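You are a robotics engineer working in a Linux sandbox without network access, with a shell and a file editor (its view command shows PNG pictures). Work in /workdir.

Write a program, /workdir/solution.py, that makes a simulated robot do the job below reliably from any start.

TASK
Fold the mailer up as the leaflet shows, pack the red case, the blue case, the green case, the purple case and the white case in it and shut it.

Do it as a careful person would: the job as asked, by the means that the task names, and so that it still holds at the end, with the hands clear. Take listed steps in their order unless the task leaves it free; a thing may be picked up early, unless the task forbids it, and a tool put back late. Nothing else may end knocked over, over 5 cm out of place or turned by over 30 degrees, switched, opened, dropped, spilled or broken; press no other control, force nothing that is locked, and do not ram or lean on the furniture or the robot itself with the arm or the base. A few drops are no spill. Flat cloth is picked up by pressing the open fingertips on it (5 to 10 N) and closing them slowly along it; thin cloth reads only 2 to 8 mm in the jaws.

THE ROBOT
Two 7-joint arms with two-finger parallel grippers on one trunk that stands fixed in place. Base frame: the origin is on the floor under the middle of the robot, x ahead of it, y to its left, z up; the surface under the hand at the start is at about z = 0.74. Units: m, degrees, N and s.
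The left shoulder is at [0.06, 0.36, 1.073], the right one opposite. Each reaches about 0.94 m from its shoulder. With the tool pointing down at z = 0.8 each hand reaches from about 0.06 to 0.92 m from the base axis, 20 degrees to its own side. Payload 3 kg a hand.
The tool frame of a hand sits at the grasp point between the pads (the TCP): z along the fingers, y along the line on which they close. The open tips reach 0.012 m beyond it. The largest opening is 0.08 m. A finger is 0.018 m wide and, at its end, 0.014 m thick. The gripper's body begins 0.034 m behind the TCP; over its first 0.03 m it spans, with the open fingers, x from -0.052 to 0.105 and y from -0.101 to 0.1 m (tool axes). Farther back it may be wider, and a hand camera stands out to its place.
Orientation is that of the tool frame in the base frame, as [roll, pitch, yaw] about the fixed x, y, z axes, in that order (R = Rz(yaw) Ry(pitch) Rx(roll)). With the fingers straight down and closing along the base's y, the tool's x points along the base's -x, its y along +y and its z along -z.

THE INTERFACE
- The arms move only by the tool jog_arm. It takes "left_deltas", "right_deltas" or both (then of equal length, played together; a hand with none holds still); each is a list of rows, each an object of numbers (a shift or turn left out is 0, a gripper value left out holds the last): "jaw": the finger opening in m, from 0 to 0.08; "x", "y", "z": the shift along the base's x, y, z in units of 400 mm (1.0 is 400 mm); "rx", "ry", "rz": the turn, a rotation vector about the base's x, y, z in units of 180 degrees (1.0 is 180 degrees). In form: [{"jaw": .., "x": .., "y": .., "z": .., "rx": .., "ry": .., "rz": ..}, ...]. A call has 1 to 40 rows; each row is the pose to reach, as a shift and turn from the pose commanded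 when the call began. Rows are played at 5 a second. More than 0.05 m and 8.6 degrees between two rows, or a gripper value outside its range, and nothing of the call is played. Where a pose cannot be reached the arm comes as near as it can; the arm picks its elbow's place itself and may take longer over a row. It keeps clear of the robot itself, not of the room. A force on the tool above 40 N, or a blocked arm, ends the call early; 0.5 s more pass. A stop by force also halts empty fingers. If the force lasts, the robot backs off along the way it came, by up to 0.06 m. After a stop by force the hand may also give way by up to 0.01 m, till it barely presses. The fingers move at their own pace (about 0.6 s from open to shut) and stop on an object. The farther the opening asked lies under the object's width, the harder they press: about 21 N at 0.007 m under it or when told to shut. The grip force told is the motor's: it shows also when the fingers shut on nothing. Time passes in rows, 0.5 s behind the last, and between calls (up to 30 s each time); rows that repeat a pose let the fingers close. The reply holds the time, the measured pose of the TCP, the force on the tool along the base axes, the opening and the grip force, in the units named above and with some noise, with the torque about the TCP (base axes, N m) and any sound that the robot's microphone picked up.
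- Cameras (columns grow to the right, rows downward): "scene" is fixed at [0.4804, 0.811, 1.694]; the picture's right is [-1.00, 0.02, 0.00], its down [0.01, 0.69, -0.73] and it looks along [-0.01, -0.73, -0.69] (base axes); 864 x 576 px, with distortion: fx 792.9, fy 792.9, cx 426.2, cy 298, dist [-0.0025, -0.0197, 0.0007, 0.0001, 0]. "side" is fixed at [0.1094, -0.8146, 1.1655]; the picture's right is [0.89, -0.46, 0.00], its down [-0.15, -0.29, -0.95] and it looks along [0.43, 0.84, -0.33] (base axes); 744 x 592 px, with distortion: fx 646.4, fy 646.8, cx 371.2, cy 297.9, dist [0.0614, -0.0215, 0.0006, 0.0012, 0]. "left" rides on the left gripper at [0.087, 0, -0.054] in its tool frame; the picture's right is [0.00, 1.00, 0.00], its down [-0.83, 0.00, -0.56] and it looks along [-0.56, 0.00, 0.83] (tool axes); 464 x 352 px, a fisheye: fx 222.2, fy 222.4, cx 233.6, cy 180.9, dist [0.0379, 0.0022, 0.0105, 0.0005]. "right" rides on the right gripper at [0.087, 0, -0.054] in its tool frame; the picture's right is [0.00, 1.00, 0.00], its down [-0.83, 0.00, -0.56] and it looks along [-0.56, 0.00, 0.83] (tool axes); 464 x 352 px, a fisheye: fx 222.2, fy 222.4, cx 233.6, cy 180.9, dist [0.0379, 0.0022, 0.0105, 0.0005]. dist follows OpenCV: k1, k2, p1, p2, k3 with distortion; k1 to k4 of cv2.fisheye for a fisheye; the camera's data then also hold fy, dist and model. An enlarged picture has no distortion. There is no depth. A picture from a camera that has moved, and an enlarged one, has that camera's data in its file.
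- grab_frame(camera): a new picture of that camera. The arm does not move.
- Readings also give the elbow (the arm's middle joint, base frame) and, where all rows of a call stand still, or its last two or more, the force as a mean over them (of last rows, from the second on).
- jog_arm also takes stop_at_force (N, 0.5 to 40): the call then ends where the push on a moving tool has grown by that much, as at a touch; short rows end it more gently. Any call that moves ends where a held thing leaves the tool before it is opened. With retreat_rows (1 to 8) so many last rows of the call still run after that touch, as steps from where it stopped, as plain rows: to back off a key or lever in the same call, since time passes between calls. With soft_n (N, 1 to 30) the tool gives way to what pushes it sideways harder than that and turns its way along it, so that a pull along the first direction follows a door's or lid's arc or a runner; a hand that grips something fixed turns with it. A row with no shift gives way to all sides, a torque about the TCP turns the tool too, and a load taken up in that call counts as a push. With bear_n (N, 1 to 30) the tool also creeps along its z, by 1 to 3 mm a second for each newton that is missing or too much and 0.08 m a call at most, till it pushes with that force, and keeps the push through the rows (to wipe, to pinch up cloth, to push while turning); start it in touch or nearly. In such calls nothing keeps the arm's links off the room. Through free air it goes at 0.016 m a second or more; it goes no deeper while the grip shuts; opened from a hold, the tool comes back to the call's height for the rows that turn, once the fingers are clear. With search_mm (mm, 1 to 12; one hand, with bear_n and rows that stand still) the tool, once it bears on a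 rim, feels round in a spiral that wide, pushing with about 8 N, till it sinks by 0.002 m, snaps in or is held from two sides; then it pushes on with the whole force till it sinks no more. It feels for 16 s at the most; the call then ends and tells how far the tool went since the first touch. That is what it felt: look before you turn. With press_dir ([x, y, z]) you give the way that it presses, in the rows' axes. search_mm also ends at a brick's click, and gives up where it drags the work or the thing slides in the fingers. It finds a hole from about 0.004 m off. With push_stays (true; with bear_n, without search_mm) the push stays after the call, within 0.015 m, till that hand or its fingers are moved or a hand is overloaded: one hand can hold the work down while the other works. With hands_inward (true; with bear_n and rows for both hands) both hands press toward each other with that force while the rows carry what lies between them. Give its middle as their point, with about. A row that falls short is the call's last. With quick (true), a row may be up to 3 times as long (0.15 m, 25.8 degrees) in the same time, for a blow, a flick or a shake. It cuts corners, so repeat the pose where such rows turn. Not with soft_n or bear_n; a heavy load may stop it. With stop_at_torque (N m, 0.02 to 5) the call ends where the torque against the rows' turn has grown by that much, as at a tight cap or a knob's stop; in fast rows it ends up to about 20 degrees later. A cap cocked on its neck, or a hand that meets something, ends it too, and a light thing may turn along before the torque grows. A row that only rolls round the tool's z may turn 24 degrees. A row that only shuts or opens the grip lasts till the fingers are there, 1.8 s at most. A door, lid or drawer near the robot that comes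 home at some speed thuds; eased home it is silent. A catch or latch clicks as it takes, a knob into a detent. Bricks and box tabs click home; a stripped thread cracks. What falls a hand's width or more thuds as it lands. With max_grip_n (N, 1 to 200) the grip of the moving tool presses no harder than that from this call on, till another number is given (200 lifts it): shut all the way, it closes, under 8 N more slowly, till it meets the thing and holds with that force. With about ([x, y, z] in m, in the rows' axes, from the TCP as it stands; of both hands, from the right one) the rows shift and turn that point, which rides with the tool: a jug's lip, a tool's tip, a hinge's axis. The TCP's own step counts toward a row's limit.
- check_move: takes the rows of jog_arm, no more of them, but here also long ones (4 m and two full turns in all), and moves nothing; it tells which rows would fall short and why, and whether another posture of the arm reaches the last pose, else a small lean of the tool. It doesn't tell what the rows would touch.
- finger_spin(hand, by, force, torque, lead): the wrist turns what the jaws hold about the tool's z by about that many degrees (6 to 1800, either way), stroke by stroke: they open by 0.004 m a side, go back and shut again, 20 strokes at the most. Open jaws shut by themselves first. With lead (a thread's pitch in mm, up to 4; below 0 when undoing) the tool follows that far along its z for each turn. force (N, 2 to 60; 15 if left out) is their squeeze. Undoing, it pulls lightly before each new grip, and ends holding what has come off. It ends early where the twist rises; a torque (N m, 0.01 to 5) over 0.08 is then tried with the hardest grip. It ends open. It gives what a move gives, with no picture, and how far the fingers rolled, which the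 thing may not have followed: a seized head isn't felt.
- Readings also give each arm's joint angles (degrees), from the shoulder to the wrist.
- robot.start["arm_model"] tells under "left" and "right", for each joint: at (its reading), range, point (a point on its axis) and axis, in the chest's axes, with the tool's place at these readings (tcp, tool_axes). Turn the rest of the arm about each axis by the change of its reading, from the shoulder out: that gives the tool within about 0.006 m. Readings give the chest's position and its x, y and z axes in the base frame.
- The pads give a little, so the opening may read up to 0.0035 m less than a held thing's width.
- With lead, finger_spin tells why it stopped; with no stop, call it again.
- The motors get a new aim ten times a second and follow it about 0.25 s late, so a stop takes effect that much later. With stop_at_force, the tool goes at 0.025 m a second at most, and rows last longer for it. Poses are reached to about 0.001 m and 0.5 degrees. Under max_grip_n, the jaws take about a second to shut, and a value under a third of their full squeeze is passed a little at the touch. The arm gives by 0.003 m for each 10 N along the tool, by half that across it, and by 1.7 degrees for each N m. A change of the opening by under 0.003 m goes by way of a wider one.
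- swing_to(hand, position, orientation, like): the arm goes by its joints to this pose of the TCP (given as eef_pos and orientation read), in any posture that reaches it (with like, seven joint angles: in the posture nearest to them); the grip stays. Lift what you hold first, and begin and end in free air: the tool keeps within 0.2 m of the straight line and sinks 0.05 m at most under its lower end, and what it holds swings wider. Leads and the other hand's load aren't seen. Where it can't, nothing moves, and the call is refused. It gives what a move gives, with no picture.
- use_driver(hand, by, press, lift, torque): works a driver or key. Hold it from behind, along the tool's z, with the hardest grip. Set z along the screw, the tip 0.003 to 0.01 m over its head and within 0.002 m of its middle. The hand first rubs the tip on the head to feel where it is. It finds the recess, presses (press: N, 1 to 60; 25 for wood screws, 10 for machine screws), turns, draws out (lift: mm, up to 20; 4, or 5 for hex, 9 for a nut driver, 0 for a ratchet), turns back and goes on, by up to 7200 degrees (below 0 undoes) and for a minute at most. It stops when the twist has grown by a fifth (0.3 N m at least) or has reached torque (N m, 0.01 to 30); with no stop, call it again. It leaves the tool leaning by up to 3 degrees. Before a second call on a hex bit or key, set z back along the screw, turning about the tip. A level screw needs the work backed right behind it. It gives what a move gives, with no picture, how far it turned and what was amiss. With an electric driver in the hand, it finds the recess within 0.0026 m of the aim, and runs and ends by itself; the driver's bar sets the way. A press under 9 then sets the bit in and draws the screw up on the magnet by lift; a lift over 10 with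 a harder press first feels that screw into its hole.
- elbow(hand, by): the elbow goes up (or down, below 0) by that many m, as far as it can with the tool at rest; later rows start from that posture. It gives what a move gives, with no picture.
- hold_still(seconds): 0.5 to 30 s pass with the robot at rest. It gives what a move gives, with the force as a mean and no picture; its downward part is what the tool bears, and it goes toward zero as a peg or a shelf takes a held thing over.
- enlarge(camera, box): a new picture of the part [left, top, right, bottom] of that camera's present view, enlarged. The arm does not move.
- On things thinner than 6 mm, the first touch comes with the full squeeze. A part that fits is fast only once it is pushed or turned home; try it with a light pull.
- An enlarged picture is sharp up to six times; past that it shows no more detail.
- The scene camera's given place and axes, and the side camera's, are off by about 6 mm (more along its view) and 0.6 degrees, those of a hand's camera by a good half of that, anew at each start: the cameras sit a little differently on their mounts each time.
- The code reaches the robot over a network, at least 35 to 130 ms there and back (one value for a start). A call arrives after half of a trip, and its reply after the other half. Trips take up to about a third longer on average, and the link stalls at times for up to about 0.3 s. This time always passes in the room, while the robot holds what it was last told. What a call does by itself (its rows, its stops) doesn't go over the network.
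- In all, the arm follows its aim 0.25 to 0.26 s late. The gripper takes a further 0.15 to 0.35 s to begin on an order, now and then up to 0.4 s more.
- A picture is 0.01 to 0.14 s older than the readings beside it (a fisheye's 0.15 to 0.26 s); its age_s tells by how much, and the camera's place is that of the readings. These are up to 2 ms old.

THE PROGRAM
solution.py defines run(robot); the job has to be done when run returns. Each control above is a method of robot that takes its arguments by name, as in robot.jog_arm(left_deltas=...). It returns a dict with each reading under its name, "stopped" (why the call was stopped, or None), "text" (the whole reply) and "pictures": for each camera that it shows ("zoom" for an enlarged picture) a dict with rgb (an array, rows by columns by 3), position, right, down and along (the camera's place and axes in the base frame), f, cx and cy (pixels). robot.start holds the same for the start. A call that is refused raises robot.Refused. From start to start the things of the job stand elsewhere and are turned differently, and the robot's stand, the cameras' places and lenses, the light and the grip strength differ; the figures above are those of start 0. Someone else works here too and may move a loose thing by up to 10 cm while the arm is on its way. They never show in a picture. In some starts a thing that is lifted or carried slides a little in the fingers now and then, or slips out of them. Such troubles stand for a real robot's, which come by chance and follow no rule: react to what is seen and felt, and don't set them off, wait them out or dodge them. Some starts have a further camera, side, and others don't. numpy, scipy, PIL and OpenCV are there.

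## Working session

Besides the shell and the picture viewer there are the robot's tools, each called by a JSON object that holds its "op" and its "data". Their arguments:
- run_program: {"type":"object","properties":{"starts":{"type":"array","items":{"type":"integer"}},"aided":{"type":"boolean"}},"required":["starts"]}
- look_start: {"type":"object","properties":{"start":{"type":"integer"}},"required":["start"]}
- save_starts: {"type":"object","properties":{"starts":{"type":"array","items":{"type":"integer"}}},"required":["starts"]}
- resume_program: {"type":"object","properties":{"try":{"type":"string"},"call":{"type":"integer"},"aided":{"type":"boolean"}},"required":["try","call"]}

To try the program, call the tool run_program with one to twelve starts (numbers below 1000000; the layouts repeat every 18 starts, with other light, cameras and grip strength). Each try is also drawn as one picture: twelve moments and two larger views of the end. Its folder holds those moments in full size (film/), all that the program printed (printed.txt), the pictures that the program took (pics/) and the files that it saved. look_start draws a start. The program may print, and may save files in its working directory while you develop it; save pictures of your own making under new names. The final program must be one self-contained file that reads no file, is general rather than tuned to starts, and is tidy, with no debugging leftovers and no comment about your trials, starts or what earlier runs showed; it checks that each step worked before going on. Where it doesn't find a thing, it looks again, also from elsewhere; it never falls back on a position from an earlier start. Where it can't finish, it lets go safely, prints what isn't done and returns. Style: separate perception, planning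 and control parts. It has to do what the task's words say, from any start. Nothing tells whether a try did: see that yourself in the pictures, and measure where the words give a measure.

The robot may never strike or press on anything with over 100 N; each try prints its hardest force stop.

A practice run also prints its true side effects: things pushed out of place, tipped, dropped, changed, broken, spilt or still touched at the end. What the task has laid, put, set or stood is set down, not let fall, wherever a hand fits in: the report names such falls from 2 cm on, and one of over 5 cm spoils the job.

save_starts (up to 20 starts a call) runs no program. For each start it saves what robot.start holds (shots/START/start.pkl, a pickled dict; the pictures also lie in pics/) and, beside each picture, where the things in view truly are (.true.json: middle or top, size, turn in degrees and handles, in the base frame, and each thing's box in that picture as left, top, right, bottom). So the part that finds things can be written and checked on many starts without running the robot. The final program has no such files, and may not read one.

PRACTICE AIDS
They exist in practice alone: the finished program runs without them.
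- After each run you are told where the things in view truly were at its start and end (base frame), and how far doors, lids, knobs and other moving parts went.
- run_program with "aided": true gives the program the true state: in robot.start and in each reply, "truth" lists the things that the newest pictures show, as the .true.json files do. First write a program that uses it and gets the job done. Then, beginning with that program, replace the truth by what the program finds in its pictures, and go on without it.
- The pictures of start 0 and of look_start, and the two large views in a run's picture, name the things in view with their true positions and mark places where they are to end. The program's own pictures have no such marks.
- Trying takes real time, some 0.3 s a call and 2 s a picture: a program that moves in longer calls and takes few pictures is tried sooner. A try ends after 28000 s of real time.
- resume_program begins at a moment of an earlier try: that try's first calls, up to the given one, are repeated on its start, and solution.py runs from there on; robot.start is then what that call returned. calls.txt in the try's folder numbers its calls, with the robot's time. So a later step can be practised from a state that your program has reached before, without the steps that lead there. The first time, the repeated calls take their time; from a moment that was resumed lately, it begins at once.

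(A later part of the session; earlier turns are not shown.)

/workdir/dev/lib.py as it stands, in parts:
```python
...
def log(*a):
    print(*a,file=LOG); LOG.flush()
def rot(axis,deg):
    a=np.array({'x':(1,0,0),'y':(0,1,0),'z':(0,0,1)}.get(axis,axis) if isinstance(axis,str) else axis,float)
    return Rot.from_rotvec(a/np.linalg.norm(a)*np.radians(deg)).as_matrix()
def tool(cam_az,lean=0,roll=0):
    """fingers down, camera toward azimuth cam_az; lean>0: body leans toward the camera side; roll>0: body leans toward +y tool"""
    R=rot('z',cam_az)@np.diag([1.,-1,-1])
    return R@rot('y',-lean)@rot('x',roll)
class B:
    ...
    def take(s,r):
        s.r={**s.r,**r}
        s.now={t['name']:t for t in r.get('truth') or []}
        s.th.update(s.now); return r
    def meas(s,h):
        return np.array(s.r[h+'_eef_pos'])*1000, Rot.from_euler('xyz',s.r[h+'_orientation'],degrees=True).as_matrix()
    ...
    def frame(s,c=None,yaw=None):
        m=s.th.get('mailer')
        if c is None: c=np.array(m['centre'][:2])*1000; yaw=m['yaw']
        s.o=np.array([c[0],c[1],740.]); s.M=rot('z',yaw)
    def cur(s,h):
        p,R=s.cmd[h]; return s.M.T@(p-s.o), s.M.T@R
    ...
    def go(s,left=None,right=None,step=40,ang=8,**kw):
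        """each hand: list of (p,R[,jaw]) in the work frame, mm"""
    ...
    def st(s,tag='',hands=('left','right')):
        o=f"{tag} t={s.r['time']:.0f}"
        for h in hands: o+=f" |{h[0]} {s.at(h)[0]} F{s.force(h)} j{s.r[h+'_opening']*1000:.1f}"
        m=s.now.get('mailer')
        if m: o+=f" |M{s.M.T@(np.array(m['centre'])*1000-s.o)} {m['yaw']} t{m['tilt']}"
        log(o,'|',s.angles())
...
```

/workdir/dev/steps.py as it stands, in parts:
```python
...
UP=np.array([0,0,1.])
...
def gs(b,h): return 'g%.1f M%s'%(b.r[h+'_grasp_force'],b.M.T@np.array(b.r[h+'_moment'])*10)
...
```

```bash
cd /workdir; for i in 8 15 16 17 18 19 20 21 22; do echo "#### e$i"; cat dev/e$i.py; done
```

```text
#### e8
def run(robot):
    b=B(robot); b.frame()
    b.go(left=((-100,0,150),slab(-1),0),right=((100,0,150),slab(1),0))
    side(b,1); fl(b,'left'); b.go(left=((-149,0,110),slab(-1)))
    b.frame(); side(b,-1)
    fl(b,'right'); b.frame(); pin(b,1,70,0,0,15)
    ear(b,-1,-1); ear(b,-1,1,160); b.snap('ears','side',(0,0,20),350)
    fl(b,'right'); b.go(right=((130,0,110),slab(1))); b.frame();  pin(b,-1,-75,0,0,15)
    ear(b,1,-1,157.5); ear(b,1,1,165); b.snap('ears','side',(0,0,20),350)
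#### e15
def run(robot):
    b=B(robot); b.frame(); b.st('start')
    e=Edge((0,-135.5),(0,1),36)
    p,R,J=e.pose(-5,100)
    b.go(right=[((100,-100,130),slab(1)),(p,R,J)],left=((-50,85,110),slab(-1),80))
    pin2(b,'left',(-50,85),slab(-1),80,28)
    u,pre=gait(b,'right',e,76,n=8,lift=12)
    curl(b,'right',e,u-7,[(6,4),(13,14),(16,35),(18,55),(20,75),(22,95),(40,92),(58,86)])
    b.snap('up','side',(0,-60,40),300)
    b.still(10); b.st('dwelt',['right'])
    b.go(right=[e.pose(45,55,lean=22),e.pose(5,55,lean=22),e.pose(0,100,lean=10)],step=10); b.st('rel',['right'])
    b.snap('rel','side',(0,-60,40),300)
#### e16
def run(robot):
    b=B(robot); b.frame(); b.st('start'); x=62
    def T(y,z,J=28,rho=8):
        Q=rot('x',rho); return (np.array([x,y,z])+Q@np.array([0,-J/2-13,12.2]),Q@slab(1),J)
    def cn(fw): return np.array([-56.5,1.4])+36.8*dvec(fw)+1.4*nvec(fw)+(2,-5)
    b.go(right=[T(-112,100),T(-112,30),T(-108,20)]); b.st('slab',['right'])
    for W in ([cn(f) for f in range(35,66,5)],[cn(f) for f in range(70,91,5)],[(-56,36),(-55,39),(-53,41),(-50,42)],[(-45,42),(-40,42)],[(-35,42),(-30,42),(-25,42),(-19,42)]):
        b.go(right=[T(*w) for w in W]); b.st('push',['right']); b.snap('p','side',(50,-50,40),200)
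    for z in (36,30,24,18):
        if b.go(right=[T(-19,z,rho=np.interp(z,[20,42],[0,8]))],step=2): break
        b.st('down',['right'])
    b.snap('p','side',(50,-50,40),200)
#### e17
def run(robot):
    b=B(robot); b.frame(); b.st('start'); x=62
    def O(y,z,J=28,rho=10):
        Q=rot('x',rho); return (np.array([x,y,z])+Q@np.array([0,J/2,12.2]),Q@slab(1),J)
    p,R=b.cur('right'); log(p-rot('x',10)@np.array([0,14,12.2]))
    for k in range(2):
        b.go(right=[O(-57.5,34,32,20)]*3,step=3); b.st('lift',['right'])
        b.go(right=[O(-57.5,33,32,8)]*3,step=3); b.st('press',['right'])
    b.snap('p','side',(50,-50,40),200)
    for z in (30,26,22,18,14):
        if b.go(right=[O(-57.5,z,32,np.interp(z,[20,33],[0,8]))]*2,step=2): break
        b.st('down',['right'])
    b.snap('p','side',(50,-50,40),200)
#### e18
def run(robot):
    b=B(robot); b.frame(); b.st('start'); x=62
    def O(y,z,J=28,rho=10):
        Q=rot('x',rho); return (np.array([x,y,z])+Q@np.array([0,J/2,12.2]),Q@slab(1),J)
    fl(b,'left'); b.go(left=((-120,40,130),slab(-1)))
    b.go(right=[O(-57.5,38,32,15)]*3,step=3); b.st('lift',['right']); b.sync('right')
    for z,J,rho in ((28,32,0),(24,30,0),(21,26,0),(21,22,0),(21,18,0),(21,14,4),(21,0,8),(21,15,8),(21,0,8),(21,0,-5)):
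        if b.go(right=[O(-56.5,z,J or 10,rho)[:2]+(J,)]*4,step=2): break
        b.st('down z%d J%d'%(z,J),['right']); log(b.r['right_grasp_force'])
    b.snap('p','side',(50,-50,30),200)
    b.go(right=[(None,None,20)]*3); b.st('open',['right'])
    b.snap('p','side',(0,0,30),300); b.pic('r','right'); b.pic('l','left')
#### e19
def run(robot):
    b=B(robot); b.frame(); b.st('start'); x=62
    def O(y,z,J=28,rho=10):
        Q=rot('x',rho); return (np.array([x,y,z])+Q@np.array([0,J/2,12.2]),Q@slab(1),J)
    fl(b,'left'); b.go(left=((-120,40,130),slab(-1)))
    b.go(right=[O(-57.5,38,32,15)]*3,step=3,max_grip_n=19); b.st('lift',['right']); b.sync('right')
    for z,J,rho in ((28,32,0),(21,31,0),(14,30,0),(8,30,0),(5,30,0)):
        if b.go(right=[O(-56.5,z,J or 10,rho)[:2]+(J,)]*3,step=2): break
        b.st('down z%d J%d'%(z,J),['right']); log(b.r['right_grasp_force'])
    b.snap('p','side',(50,-50,30),200)
    for z,J,rho in ((5,26,0),(5,22,0),(5,18,0),(5,14,0),(5,0,0),(5,0,0),(5,0,5)):
        if b.go(right=[O(-56.5,z,J or 11,rho)[:2]+(J,)]*4,step=2): break
        b.st('shut z%d J%d'%(z,J),['right']); log(b.r['right_grasp_force'])
    b.snap('p','side',(50,-50,30),200)
    b.go(right=[(None,None,20)]*3); b.st('open',['right'])
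    b.snap('p','side',(0,0,30),300); b.pic('l','left')
#### e20
def run(robot):
    b=B(robot); b.frame(); b.st('start'); x=62; R=slab(1)
    b.go(right=[((62,-53.5,16),R,15)]*3+[((62,-53.5,20),R,15)],step=10); b.st('up',['right'])
    b.go(right=[((62,-53.5,20),R,0)]*5,max_grip_n=15); b.st('sq',['right']); log(b.r['right_grasp_force'])
    for z in (14,12,10,8,6,4):
        b.go(right=[((62,-53.5,z),R)]*2,step=1); b.st('press',['right'])
        if b.force('right')[2]>30: break
    b.snap('p','side',(0,-50,30),300)
    b.go(right=[((62,-53.5,16),R)]+[((62,-53.5,16),R,24)]*3+[((62,-53.5,90),R)],step=10); b.st('up',['right'])
    b.go(right=[((0,-42,65),slab(1),0)]*4+[((0,-42,54),slab(1))])
    for z in (47,43,40):
        b.go(right=[((0,-42,z),slab(1))]*2,step=1); b.st('press',['right'])
        if b.force('right')[2]>25: break
    b.go(right=((0,-42,90),slab(1)),step=10); b.st('up',['right'])
    b.still(5); b.st('wait',['right'])
    b.snap('p','side',(0,0,30),300); b.pic('l','left')
#### e21
def run(robot):
    b=B(robot); b.frame(); b.st('start')
    b.go(right=((136,155,110),slab(1),0),left=((-45,155,110),slab(-1),0))
    pin(b,-1,-65,155,0)
    fold(b,'right',(91.8,155),(1,0),30,slab(1),180,dwell=10)
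    b.snap('w','side',(50,150,20),300)
    fl(b,'left'); b.go(left=((-136,155,110),slab(-1))); b.frame()
    pin(b,1,60,155,0)
    fold(b,'left',(-91.8,155),(-1,0),30,slab(-1),150,dwell=10)
    fl(b,'right'); b.st('end')
    b.snap('w','side',(0,150,20),400)
#### e22
def run(robot):
    b=B(robot); b.frame(); b.only=['lid','back wall']; b.st('start'); h='right'
    b.go(left=((-260,0,200),slab(-1),0))
    drag(b,h,(0,0),slab(1),np.array([0,-70,0]))
    b.go(right=((100,190,120),slab(1)))
    handle(b,'left',-55,4.5)
    crease2(b,h,(40,197.3),(0,1),slab(1),28.2,40,111,2,('side',(40,200,15),150))
    b.snap('f','side',(0,150,20),400)
```

```bash
cd /workdir; for i in 23 24 25 26 27 30 31 32; do echo "#### e$i"; cat dev/e$i.py; done; cat dev/lay.py; ls runs | tail -40
```

```text
#### e23
def run(robot):
    b=B(robot); b.frame(); b.only=['lid','back wall']; b.st('start'); h='right'; x=62
    b.go(right=[padpose(x,212,90,-10,80),padpose(x,212,20,-10,80),padpose(x,212,3,-10,80),padpose(x,199,3,-10,80)],step=15); b.st('at',[h])
    def P(bw):
        l=min(15,bw); c=lidpt(bw,l); r=2.5*np.clip((80-bw)/50,0,1); c=c-r*e2(bw+l)
        return padpose(x,c[0],c[1]-11,np.interp(bw,[3,15],[-10,0]),80)
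    b.go(right=[P(a) for a in (4,6,8,11,14)]); b.st('14',[h])
    p,R=b.cur('left'); b.go(left=((p[0],p[1]+2.3,p[2]-.3),slab(-1)),ang=1.5)
    for k in (30,50,70,90):
        b.go(right=[P(a) for a in np.linspace(k-16,k,5)]); b.st(str(k))
    b.snap('up','side',(0,50,60),400)
    b.go(right=[P(a) for a in np.linspace(85,30,8)]+[padpose(x,190,130,0,80),padpose(x,190,190,0,80)]); b.st('rel',[h])
    b.go(left=[(None,None,30)]*3+[(p+90*UP,slab(-1))]); b.go(right=((220,0,150),tool(-90))); b.frame()
    b.snap('rel','side',(0,50,60),400)
    for n in ('scene','left','right'): b.take(robot.grab_frame(camera=n))
    log(list(b.th))
    pick(b,'left','red case',(-46,22),-90); pick(b,'left','green case',(-46,-18.5),-90)
    b.go(left=((-220,0,150),tool(-90)))
    pick(b,'right','purple case',(46,-18.5),-90); pick(b,'right','white case',(46,22),-90)
    b.go(right=((220,0,150),tool(-90)))
    pick(b,'left','blue case',(0,0),180); b.pic('l','left')
    b.snap('rel','side',(0,50,60),400); b.st('end')
#### e24
def run(robot):
    b=B(robot); b.frame(); b.only=['lid','back']; b.st('start'); h='right'; x=62
    b.go(right=[padpose(x,212,90,-10,80),padpose(x,212,20,-10,80),padpose(x,212,3,-10,80),padpose(x,199,3,-10,80)],step=15); b.st('at',[h])
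    def P(bw): return nosepose(x,bw,min(13,bw),roll=np.interp(bw,[3,15],[-10,0]))
    b.go(right=[P(a) for a in (4,6,8,11,14)])
    p,R=b.cur('left'); b.go(left=((p[0],p[1]+2.3,p[2]-.3),slab(-1)),ang=1.5)
    b.go(right=[P(a) for a in np.arange(18,67,4)]); b.st('up')
    b.go(right=[P(a) for a in np.linspace(62,20,8)]+[padpose(x,205,130,0,80)]); b.st('rel',[h])
    b.go(left=[(None,None,30)]*3+[(p+90*UP,slab(-1))]); b.frame()
    b.snap('rel','side',(0,50,60),400); b.st('rest'); bw=b.th['mailer back wall']['now']
    toppin(b,'left',-85); b.frame(); x=64
    b.snap('pin','side',(0,50,60),400)
    b.go(right=[P(bw-6)]+[P(a) for a in np.arange(bw,80,4)]+[nosepose(x,82,13)]); b.st('vert')
    b.go(right=[cap(x,83,85)]*2,step=6); b.st('slid',[h])
    b.snap('slid','side',(0,20,80),300)
    for al,bw in ((70,91),(55,93),(42,93),(33,92),(26,91)):
        a0=85 if al==70 else a0
        b.go(right=[cap(x,bw,a) for a in np.linspace(a0,al,5)[1:]]); a0=al; b.st('al %d'%al,[h])
        if al in (42,26): b.snap('al%d'%al,'side',(0,0,50),250)
#### e25
def run(robot):
    b=B(robot); b.take(robot.grab_frame(camera='side')); b.frame(); b.only=['lid','back']; b.st('start'); h='right'; x=64; bw=28
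    def P(bw): return nosepose(x,bw,min(13,bw))
    b.go(right=[nosepose(x,bw-5,0,-40),nosepose(x,bw-5,0),nosepose(x,bw,0),nosepose(x,bw+3,5)]+[P(a) for a in np.arange(bw+8,80,4)]+[nosepose(x,82,13)]); b.st('vert')
    b.go(right=[cap(x,83,85)]*2,step=6); b.st('slid',[h])
    b.snap('slid','side',(0,20,80),300)
    for al,bw in ((70,91),(55,93),(42,93),(33,92),(26,91)):
        a0=85 if al==70 else a0
        if b.go(right=[cap(x,bw,a) for a in np.linspace(a0,al,5)[1:]]): break
        a0=al; b.st('al %d'%al,[h])
        if al in (55,42,26): b.snap('al%d'%al,'side',(0,0,50),250)
#### e26
def run(robot):
    b=B(robot); b.take(robot.grab_frame(camera='side')); b.frame(); b.only=['lid','back']; b.st('start'); h='right'; x=61
    b.go(right=[cap(x,89,55)]*2); b.st('relax'); p,R=b.at('left'); b.go(left=[(p+(0,0,12),R)]*3+[(p+(0,-40,30),R),((-190,-20,130),slab(-1))],step=20); b.st('left off')
    a0=55
    for al,bw in ((42,90),(33,90),(24,90)):
        if b.go(right=[cap(x,bw,a) for a in np.linspace(a0,al,5)[1:]]): return
        a0=al; b.st('al %d'%al,[h])
    b.snap('al%d'%al,'side',(30,-30,50),200)
    for J in (64,56,50,45,41):
        b.go(right=[cap(x,90,np.interp(J,[41,64],[21,24]),J=J,sink=1)]*3,max_grip_n=200); b.st('J %d '%J+gs(b,h),[h])
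    b.snap('J','side',(30,-30,50),200)
    for al in (18,15,12):
        b.go(right=[cap(x,90,al,103,under=3,sink=1)[:2]]*2,ang=2); b.st('al %d '%al+gs(b,h),[h])
    b.snap('in','side',(30,-30,50),200); b.pic('l','left')
#### e27
def run(robot):
    b=B(robot); b.take(robot.grab_frame(camera='side')); b.frame(); b.only=['lid','back']; b.st('start'); h='right'; x=62; D=56; K=55
    b.go(right=[cap(x,np.interp(a,[70,85],[90,84]),a,d=np.interp(a,[62,72,85],[D,45,42]),roll=np.interp(a,[62,75],[K-62,0])) for a in np.arange(82,61,-2.5)]); b.st('seated')
    b.snap('seated','side',(30,0,80),250)
    p,R=b.at('left'); b.go(left=[(p+(0,0,12),R)]*3+[(p+(0,-40,30),R),((-190,-20,130),slab(-1))],step=20); b.st('left off')
    b.go(right=[cap(x,90,a,d=D,roll=K-a) for a in np.arange(59,39,-3)]); b.st('40',[h])
    b.go(right=[cap(x,90,a,d=D,roll=np.interp(a,[19,40],[-6,K-40])) for a in np.arange(37,18,-3)]); b.st('19',[h])
    b.snap('19','side',(30,-30,50),200)
    def C(al,f,u):
        ps=180-al; A=lidpt(90,ps-90,103.3-D); N=lidpt(90,ps-90)-1.4*e2(ps-90); v=A-(N+20*e2(ps+f)+1.4*e2(ps+f-90))
        p,R,J=padpose(x,A[0],A[1]-1,np.degrees(np.arctan2(v[1],v[0])),np.hypot(*v)); return p,R,J-u
    for f,u in ((62,0),(78,1),(90,2),(103,3)):
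        b.go(right=[C(19,f,u)]*3,max_grip_n=200); b.st('f %d '%f+gs(b,h),[h])
    b.snap('J','side',(30,-30,50),200)
    for al in (17,15,13):
        b.go(right=[C(al,103,3)[:2]]*2,ang=2); b.st('al %d '%al+gs(b,h),[h])
    b.snap('in','side',(30,-30,50),200)
#### e30
def run(robot):
    b=B(robot); b.take(robot.grab_frame(camera='side')); b.frame(); b.only=['lid','back wall']; b.st('start'); h='right'; x=62; D=52; K=55
    def T(al,dz=0): c=nose(al); return ((-78,c[0],c[1]+12.2+dz),slab(-1,6),0)
    b.go(left=[((-190,20,190),slab(-1,6)),T(70,30),T(70,3)]); b.go(left=[T(a) for a in (67,64,61,58)]); b.st('over')
    A=np.arange(56,19,-3)
    b.go(left=[T(a) for a in A],right=[cap(x,90,a,d=D,sink=-2,roll=np.interp(a,[20,40,56],[-5,0,-5])) for a in A]); b.st('20')
    b.snap('20','side',(30,-30,50),200)
    b.go(right=[padpose(x,*(lidpt(90,71,103.3-D)-(0,2)),-5,80)]*2,step=4); b.st('D',[h])
    b.go(left=[T(20,25),((-190,-20,130),slab(-1))]); b.st('left off')
    for f,u in ((62,0),(78,1),(90,2),(103,3)):
        b.go(right=[tuckpose(x,19,f,u,D)]*3,max_grip_n=200); b.st('f %d '%f+gs(b,h),[h])
    b.snap('J','side',(30,-30,50),200)
    for al in (17,15,13):
        b.go(right=[tuckpose(x,al,103,3,D)[:2]]*2,ang=2); b.st('al %d '%al+gs(b,h),[h])
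    b.snap('in','side',(30,-30,50),200)
#### e31
def run(robot):
    b=B(robot); b.take(robot.grab_frame(camera='side')); b.frame(); b.only=['lid','back wall']; b.st('start'); h='right'; x=62; D=52
    p,R,J=tuck(x,24,60,34,D,sink=0); A=lidpt(90,66,103.3-D)
    b.go(right=[padpose(x,*A,0,80),padpose(x,*A,4,80)],step=4); b.st('ready',[h]); b.snap('ready','side',(60,-30,50),150)
    for f,u in ((62,0),(74,1),(86,2),(96,2),(106,3)):
        b.go(right=[tuck(x,24,f,34,D,u,1)]*3,max_grip_n=200); b.st('f %d '%f+gs(b,h),[h])
    b.snap('J','side',(60,-30,50),150)
    for al,r in ((24,29),(22,25),(19,22),(16,19),(13,17)):
        b.go(right=[tuck(x,al,104,r,D,3)[:2]]*2,ang=2); b.st('al %d '%al+gs(b,h),[h])
    b.snap('in','side',(60,-30,50),150)
#### e32
def run(robot):
    b=B(robot); b.take(robot.grab_frame(camera='side')); b.frame(); b.only=['lid','back wall']; b.st('start'); h='right'; x=62; D=57
    for al,r,f in ((15,18,104),(13,17,104),(11,15,103)):
        b.go(right=[tuck(x,al,f,r,D,1,3)]*3,ang=2); b.st('al %d '%al+gs(b,h),[h])
    b.snap('in','side',(60,-30,50),150)
    A=lidpt(90,79,103.3-D)-(0,3)
    b.go(right=[padpose(x,*A,0,64)]*3,ang=3); b.st('open',[h])
    for al in (7,4,1,-1,-3):
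        b.go(right=[padpose(x,*(lidpt(90,90-al,103.3-D)-(0,3)),-6,64)]*2,ang=3); b.st('al %d'%al,[h])
    b.snap('down','side',(60,-30,50),150)
    b.go(right=[padpose(x,10,60,-6,64),padpose(x,10,120,0,64)],step=5); b.st('up',[h])
    b.snap('up','side',(0,0,30),300); b.st('up',[h]); b.still(10); b.snap('up','side',(0,0,30),300); b.st('later',[h])
import json,glob,numpy as np,pickle
def things(s):
    T={}
    for f in glob.glob(f'/workdir/shots/{s}/pics/*.true.json'):
        for t in json.load(open(f))['things']: T[t['name']]=t
    return T
if __name__=='__main__':
  for s in range(18):
    T=things(s); m=T.get('mailer') or T.get('mailer inside'); c=np.array((m.get('centre') or m['top'])[:2])*1000; a=np.radians(m['yaw'])
    M=np.array([[np.cos(a),-np.sin(a)],[np.sin(a),np.cos(a)]])
    o=f"{s:2d} c{c.round().astype(int)} yaw{m['yaw']:5.0f} "
    for n in ('wooden cloth tray','mailer leaflet','casting flask'):
        o+=f" {n.split()[-1]}{(np.array(T[n]['centre'][:2])*1000).round().astype(int) if n in T else '-'}"
    for n in ('red','blue','green','purple','white'):
        o+=f" {n[0]}{(M.T@(np.array(T[n+' case']['centre'][:2])*1000-c)).round().astype(int) if n+' case' in T else '-'}"
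    print(o,[k for k in T if not k.startswith('mailer') and 'case' not in k and k not in('wooden cloth tray','casting flask')])
  print([T for T in [things(s).get('mailer leaflet') for s in range(18)] if T][:2])
  st=pickle.load(open('/workdir/shots/4/start.pkl','rb')); print(st.keys()); print(json.dumps(st['arm_model'],default=lambda x:np.array(x).tolist())[:3000])
013_start4
014_start4
015_start4
016_start4
017_start4
018_start4
019_start4
020_start4
021_start4
022_start4
023_start4
024_start4
025_start4
026_start4
027_start4
028_start4
029_start4
030_start4
031_start4
032_start4
033_start4
034_start4
035_start4
036_start4
037_start4
038_start4
039_start4
040_start4
041_start4
042_start4
043_start4
044_start4
045_start4
046_start4
047_start4
048_start4
049_start4
050_start4
051_start4
052_start4
```

```bash
cd /workdir; python3 dev/lay.py | cut -c1-2500; ls shots/4 shots/4/pics; cat shots/4/pics/*left*.json | head -c 6000
```

```text
 0 c[ 489 -114] yaw  -69  tray[ 564 -420] leaflet- flask[734 380] r[-189   76] b[-80 287] g[-230    4] p[204 149] w[199  27] ['claw ring pattern']
 1 c[562  40] yaw -105  tray- leaflet- flask- r[-105 -183] b[-206  133] g[-186   22] p[198 144] w[233  69] ['claw ring pattern']
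 2 c[475  51] yaw  -59  tray[ 564 -320] leaflet[896 -70] flask[734 480] r[-199   68] b[-185  178] g[-89 269] p[194 -97] w[272 105] ['claw ring pattern']
 3 c[480  32] yaw  105  tray[ 564 -420] leaflet- flask[734 380] r[ 167 -102] b[ -38 -239] g[  56 -207] p[-329  -30] w[-258 -155] ['claw ring pattern', 'drilled block', 'crest ring pattern']
 4 c[547  11] yaw  -76  tray[ 564 -320] leaflet- flask[734 480] r[-265   78] b[-170  249] g[-199  138] p[ 158 -155] w[180 166] []
 5 c[552   9] yaw  -86  tray- leaflet- flask[734 480] r[-186  196] b[-190  -17] g[-221  -92] p[ 191 -115] w[174 -48] ['claw ring pattern']
 6 c[595  83] yaw -106  tray- leaflet- flask- r[-187   -8] b[-167  111] g[-151  212] p[246   0] w[261 205] ['claw ring pattern']
 7 c[642  82] yaw  -83  tray[ 714 -270] leaflet- flask- r[-206  -19] b[-206  172] g[-163  241] p[212  70] w[203  -8] []
 8 c[560   4] yaw  -93  tray[ 614 -320] leaflet- flask- r[-238  -47] b[-159  111] g[-247  157] p[191  34] w[169 218] []
 9 c[542 -14] yaw -102  tray[ 614 -370] leaflet- flask- r[-217   52] b[-201 -128] g[-200  167] p[192 -26] w[158 212] ['claw ring pattern']
10 c[600 -54] yaw  -79  tray[ 614 -370] leaflet- flask- r[-229  -71] b[-207  159] g[-221  235] p[ 152 -135] w[161 195] ['claw ring pattern']
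11 c[522  76] yaw  -81  tray[ 564 -320] leaflet- flask- r[-191  -26] b[-176   78] g[-144  302] p[ 249 -150] w[268  96] ['claw ring pattern']
12 c[580 129] yaw  -82  tray[ 614 -270] leaflet- flask[784 530] r[-215  165] b[-142  242] g[-191  -53] p[244  38] w[216 146] ['claw ring pattern', 'drilled block']
13 c[659 -95] yaw -107  tray[ 714 -470] leaflet- flask- r[-174 -121] b[-225   47] g[-216  -23] p[129 249] w[197 136] []
14 c[522 -89] yaw  -92  tray[ 564 -470] leaflet- flask[734 330] r[-202   89] b[-179  200] g[-194  -73] p[185 150] w[251  -8] ['claw ring pattern', 'drilled block']
15 c[480 108] yaw -108  tray- leaflet- flask[734 480] r[-168  165] b[-184    4] g[-241  176] p[188 333] w[197 251] ['claw ring pattern', 'drilled block']
16 c[587 114] yaw -110  tray- leaflet- flask- r[-196  -26] b[-171  -94] g[-240  157] p[186 216] w[134 307] ['claw ring pattern']
17 c[554  25] yaw -105  tray- leaflet- flask- r[-182 -141] b[-210   56] g[-134  246] p[179  17] w[211 205] ['claw ring pattern']
[{'name': 'mailer leaflet', 'centre': [0.896, -0.07, 0.873], 'size': [0.42, 0.193, 0.265], 'yaw': -91.0, 'tilt': 0, 'foot_top_z': [0.74, 1.005], 'box': [-37, 194, 179, 376]}]
dict_keys(['stopped', 'text', 'time', 'left_eef_pos', 'left_orientation', 'left_wrist_force', 'left_moment', 'left_opening', 'left_grasp_force', 'left_joint angles', 'left_elbow', 'right_eef_pos', 'right_orientation', 'right_wrist_force', 'right_moment', 'right_opening', 'right_grasp_force', 'right_joint angles', 'right_elbow', 'chest position', 'chest axes', 'pictures', 'arm_model'])
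{"left": {"at": [3.29, 0.85, 4.12, 118.03, -0.07, 61.11, 7.45], "range": [[-164.0, 164.0], [-99.0, 99.0], [-164.0, 164.0], [6.0, 174.0], [-164.0, 164.0], [-33.0, 179.0], [-209.0, 119.0]], "point": [[0.06, 0.36, 0.0], [0.06, 0.36, 0.0], [0.0647, 0.3597, 0.316], [0.1465, 0.3491, 0.3147], [0.5194, 0.3005, 0.2015], [0.5194, 0.3005, 0.2015], [0.6067, 0.2891, 0.0945]], "axis": [[0.0, 0.0, -1.0], [0.0573, 0.9984, 0.0], [-0.0149, 0.0009, -0.9999], [0.1289, 0.9917, -0.0011], [-0.8682, 0.1134, 0.483], [0.1295, 0.9916, 0.0], [-0.0001, 0.0, 1.0]], "slides": [false, false, false, false, false, false, false], "tcp": [0.6067, 0.2891, -0.0055], "tool_axes": [[-1.0, -0.0001, -0.0001], [-0.0001, 1.0, 0.0], [0.0001, 0.0, -1.0]]}, "right": {"at": [12.89, 18.76, 4.9, 105.38, -1.9, 55.93, 18.6], "range": [[-164.0, 164.0], [-99.0, 99.0], [-164.0, 164.0], [6.0, 174.0], [-164.0, 164.0], [-33.0, 179.0], [-209.0, 119.0]], "point": [[0.06, -0.36, 0.0], [0.06, -0.36, 0.0], [0.1591, -0.3373, 0.2992], [0.2334, -0.3131, 0.2728], [0.5795, -0.1995, 0.126], [0.5795, -0.1995, 0.126], [0.6629, -0.1715, 0.019]], "axis": [[0.0, 0.0, 1.0], [-0.2231, 0.9748, 0.0], [0.3135, 0.0718, 0.9469], [-0.3011, 0.9532, 0.0275], [0.7851, 0.2642, -0.5602], [-0.3189, 0.9478, 0.0], [0.0001, 0.0, -1.0]], "slides": [false, false, false, false, false, false, false], "tcp": [0.6629, -0.1715, -0.081], "tool_axes": [[-1.0, 0.0, -0.0001], [0.0, 1.0, 0.0], [0.0001, 0.0, -1.0]]}}
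shots/4:
pics
start.pkl

shots/4/pics:
000_left.json
000_left.png
000_left.true.json
000_right.json
000_right.png
000_right.true.json
000_scene.json
000_scene.png
000_scene.true.json
000_side.json
000_side.png
000_side.true.json
{"position": [0.5206, 0.2894, 1.1205], "right": [0.0001, 1.0, -0.0004], "down": [0.8265, 0.0001, 0.563], "along": [0.563, -0.0005, -0.8265], "f": 222.2, "cx": 233.6, "cy": 180.9, "fy": 222.4, "dist": [0.0379, 0.0022, 0.0105, 0.0005], "model": "fisheye", "age_s": 0.208}{"time_s": 0.0, "things": [{"name": "mailer", "centre": [0.547, 0.011, 0.741], "size": [0.193, 0.113, 0.003], "yaw": -76.0, "tilt": 0, "foot_top_z": [0.74, 0.743], "box": [29, 19, 147, 125]}, {"name": "red case", "centre": [0.559, 0.287, 0.753], "size": [0.037, 0.037, 0.026], "yaw": -109.0, "tilt": 0, "foot_top_z": [0.74, 0.766], "box": [218, 54, 249, 84]}, {"name": "mailer inside", "top": [0.549, 0.012, 0.743], "size": [0.166, 0.076], "yaw": -76.0}, {"name": "blue case", "centre": [0.748, 0.236, 0.753], "size": [0.037, 0.037, 0.026], "yaw": 63.0, "tilt": 0, "foot_top_z": [0.74, 0.766], "box": [194, 157, 220, 185]}, {"name": "green case", "centre": [0.633, 0.238, 0.753], "size": [0.037, 0.037, 0.026], "yaw": -141.0, "tilt": 0, "foot_top_z": [0.74, 0.766], "box": [189, 97, 219, 129]}, {"name": "purple case", "centre": [0.435, -0.18, 0.753], "size": [0.037, 0.037, 0.026], "yaw": -25.0, "tilt": 0, "foot_top_z": [0.74, 0.766], "box": [-20, 19, 19, 64]}, {"name": "white case", "centre": [0.752, -0.123, 0.753], "size": [0.037, 0.037, 0.026], "yaw": 8.0, "tilt": 0, "foot_top_z": [0.74, 0.766], "box": [49, 164, 71, 184]}, {"name": "mailer right back ear", "centre": [0.647, -0.083, 0.741], "handles": [[0.661, -0.075, 0.741]], "moves": "turns", "axis": [0.24, -0.97, 0.0], "pivot": [0.627, -0.089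, 0.741], "now": 0.0, "shut_open": [90.0, 0.0], "box": [49, 118, 71, 142]}, {"name": "mailer right side", "centre": [0.575, -0.101, 0.741], "moves": "turns", "axis": [-0.97, -0.24, 0.0], "pivot": [0.57, -0.083, 0.741], "now": 0.0, "shut_open": [90.0, 0.0], "box": [21, 64, 70, 130]}, {"name": "mailer right lid wing", "centre": [0.716, -0.056, 0.741], "handles": [[0.725, -0.062, 0.741]], "moves": "turns", "axis": [-0.97, -0.24, 0.0], "pivot": [0.71, -0.044, 0.741], "now": 0.0, "shut_open": [90.0, 0.0], "box": [68, 136, 93, 173]}, {"name": "wooden cloth tray", "centre": [0.564, -0.32, 0.76], "size": [0.176, 0.348, 0.04], "yaw": -90.0, "tilt": 0, "foot_top_z": [0.74, 0.78], "box": [-38, 0, 63, 177]}, {"name": "mailer right front ear", "centre": [0.501, -0.118, 0.741], "handles": [[0.484, -0.118, 0.741]], "moves": "turns", "axis": [-0.24, 0.97, 0.0], "pivot": [0.523, -0.114, 0.741], "now": 0.0, "shut_open": [90.0, 0.0], "box": [17, 47, 44, 83]}, {"name": "mailer back wall", "centre": [0.621, 0.029, 0.741], "moves": "turns", "axis": [0.24, -0.97, 0.0], "pivot": [0.602, 0.024, 0.741], "now": -0.0, "shut_open": [90.0, 0.0], "box": [60, 85, 146, 137]}, {"name": "mailer lid", "centre": [0.689, 0.045, 0.741], "moves": "turns", "axis": [0.24, -0.97, 0.0], "pivot": [0.638, 0.033, 0.741], "now": -0.0, "shut_open": [90.0, 0.0], "box": [69, 105, 165, 175]}, {"name": "casting flask", "centre": [0.734, 0.48, 0.816], "size": [0.102, 0.102, 0.152], "yaw": 90.0, "tilt": 0, "foot_top_z": [0.74, 0.892], "box": [302, 138, 387, 237]}, {"name": "mailer lid flap", "centre": [0.752, 0.061, 0.741], "handles": [[0.759, 0.063, 0.741]], "moves": "turns", "axis": [0.24, -0.97, 0.0], "pivot": [0.739, 0.058, 0.741], "now": 0.0, "shut_open": [90.0, 0.0], "box": [95, 156, 161, 183]}]}
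```

View /workdir/start0/pics/000_scene.png

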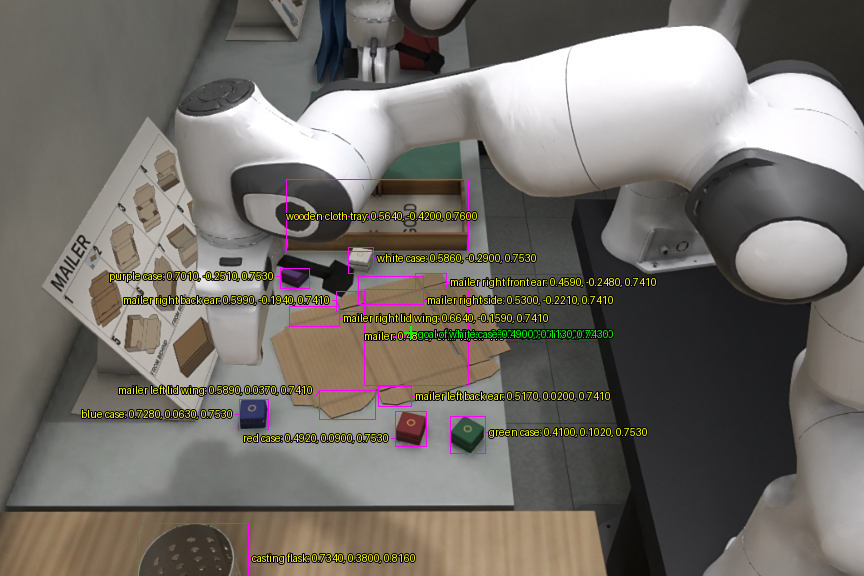

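View /workdir/start0/pics/000_left.png

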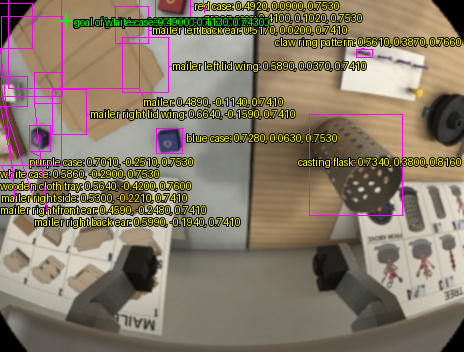

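```bash
cd /workdir; cat > dev/g1.py <<'EOF'
import pickle,time
def run(robot):
    b=B(robot); D=[]
    def shot(tag,cams=('left','right')):
        time.sleep(.3)
        for c in cams:
            r=b.take(robot.grab_frame(camera=c)); p=dict(r['pictures'][c])
            D.append(dict(tag=tag,cam=c,pic=p,truth=r.get('truth'),pose=b.meas(c) if c in b.cmd else None,keys=list(r.keys())))
    b.o=np.array([0,0,740.]); b.M=np.eye(3)
    b.go(left=((560,200,330),tool(180,-12),80),right=((560,-200,330),tool(180,-12),80)); shot('survey',('left','right','scene'))
    m=b.th['mailer']; c=np.array(m['centre'][:2])*1000; yaw=m['yaw']; g=c+rot('z',yaw)[:2,:2]@(0,43)
    b.go(left=((g[0],g[1]+130,170),tool(90,-10)),right=((g[0],g[1]-130,170),tool(-90,-10))); shot('slab')
    b.go(left=((g[0]-60,g[1]+130,110),tool(180,0)),right=((g[0]-60,g[1]-130,110),tool(180,0))); shot('low')
    b.go(left=((g[0]-60,g[1]+300,200),tool(180,0)))
    b.frame(); b.only=['zz']
    az=180-yaw
    for name,pt,R,N in (('base',(0,0),tool(az),3),):
        h='right'; p=np.array([pt[0],pt[1],15.]); b.go(right=[(p+80*UP,R,80),(p+3*UP,R)])
        b.go(right=(p-3*UP,R),step=.8,stop_at_force=2); p=b.cur(h)[0]-N*UP
        b.go(right=[(p,R)]*2); b.st('pressed',[h]); b.go(right=(p,rot('z',20 if yaw<-90 else -20)@R),ang=3); b.st('turned',[h]); log(gs(b,h))
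        b.go(right=[(p+100*UP,None)]); shot('turned',('right',)); b.st('after',[h]); log(yaw,b.th['mailer'])
    pickle.dump(D,open('data.pkl','wb'))
EOF
./mk dev/steps.py dev/g1.py
```

```text
(no output)
```

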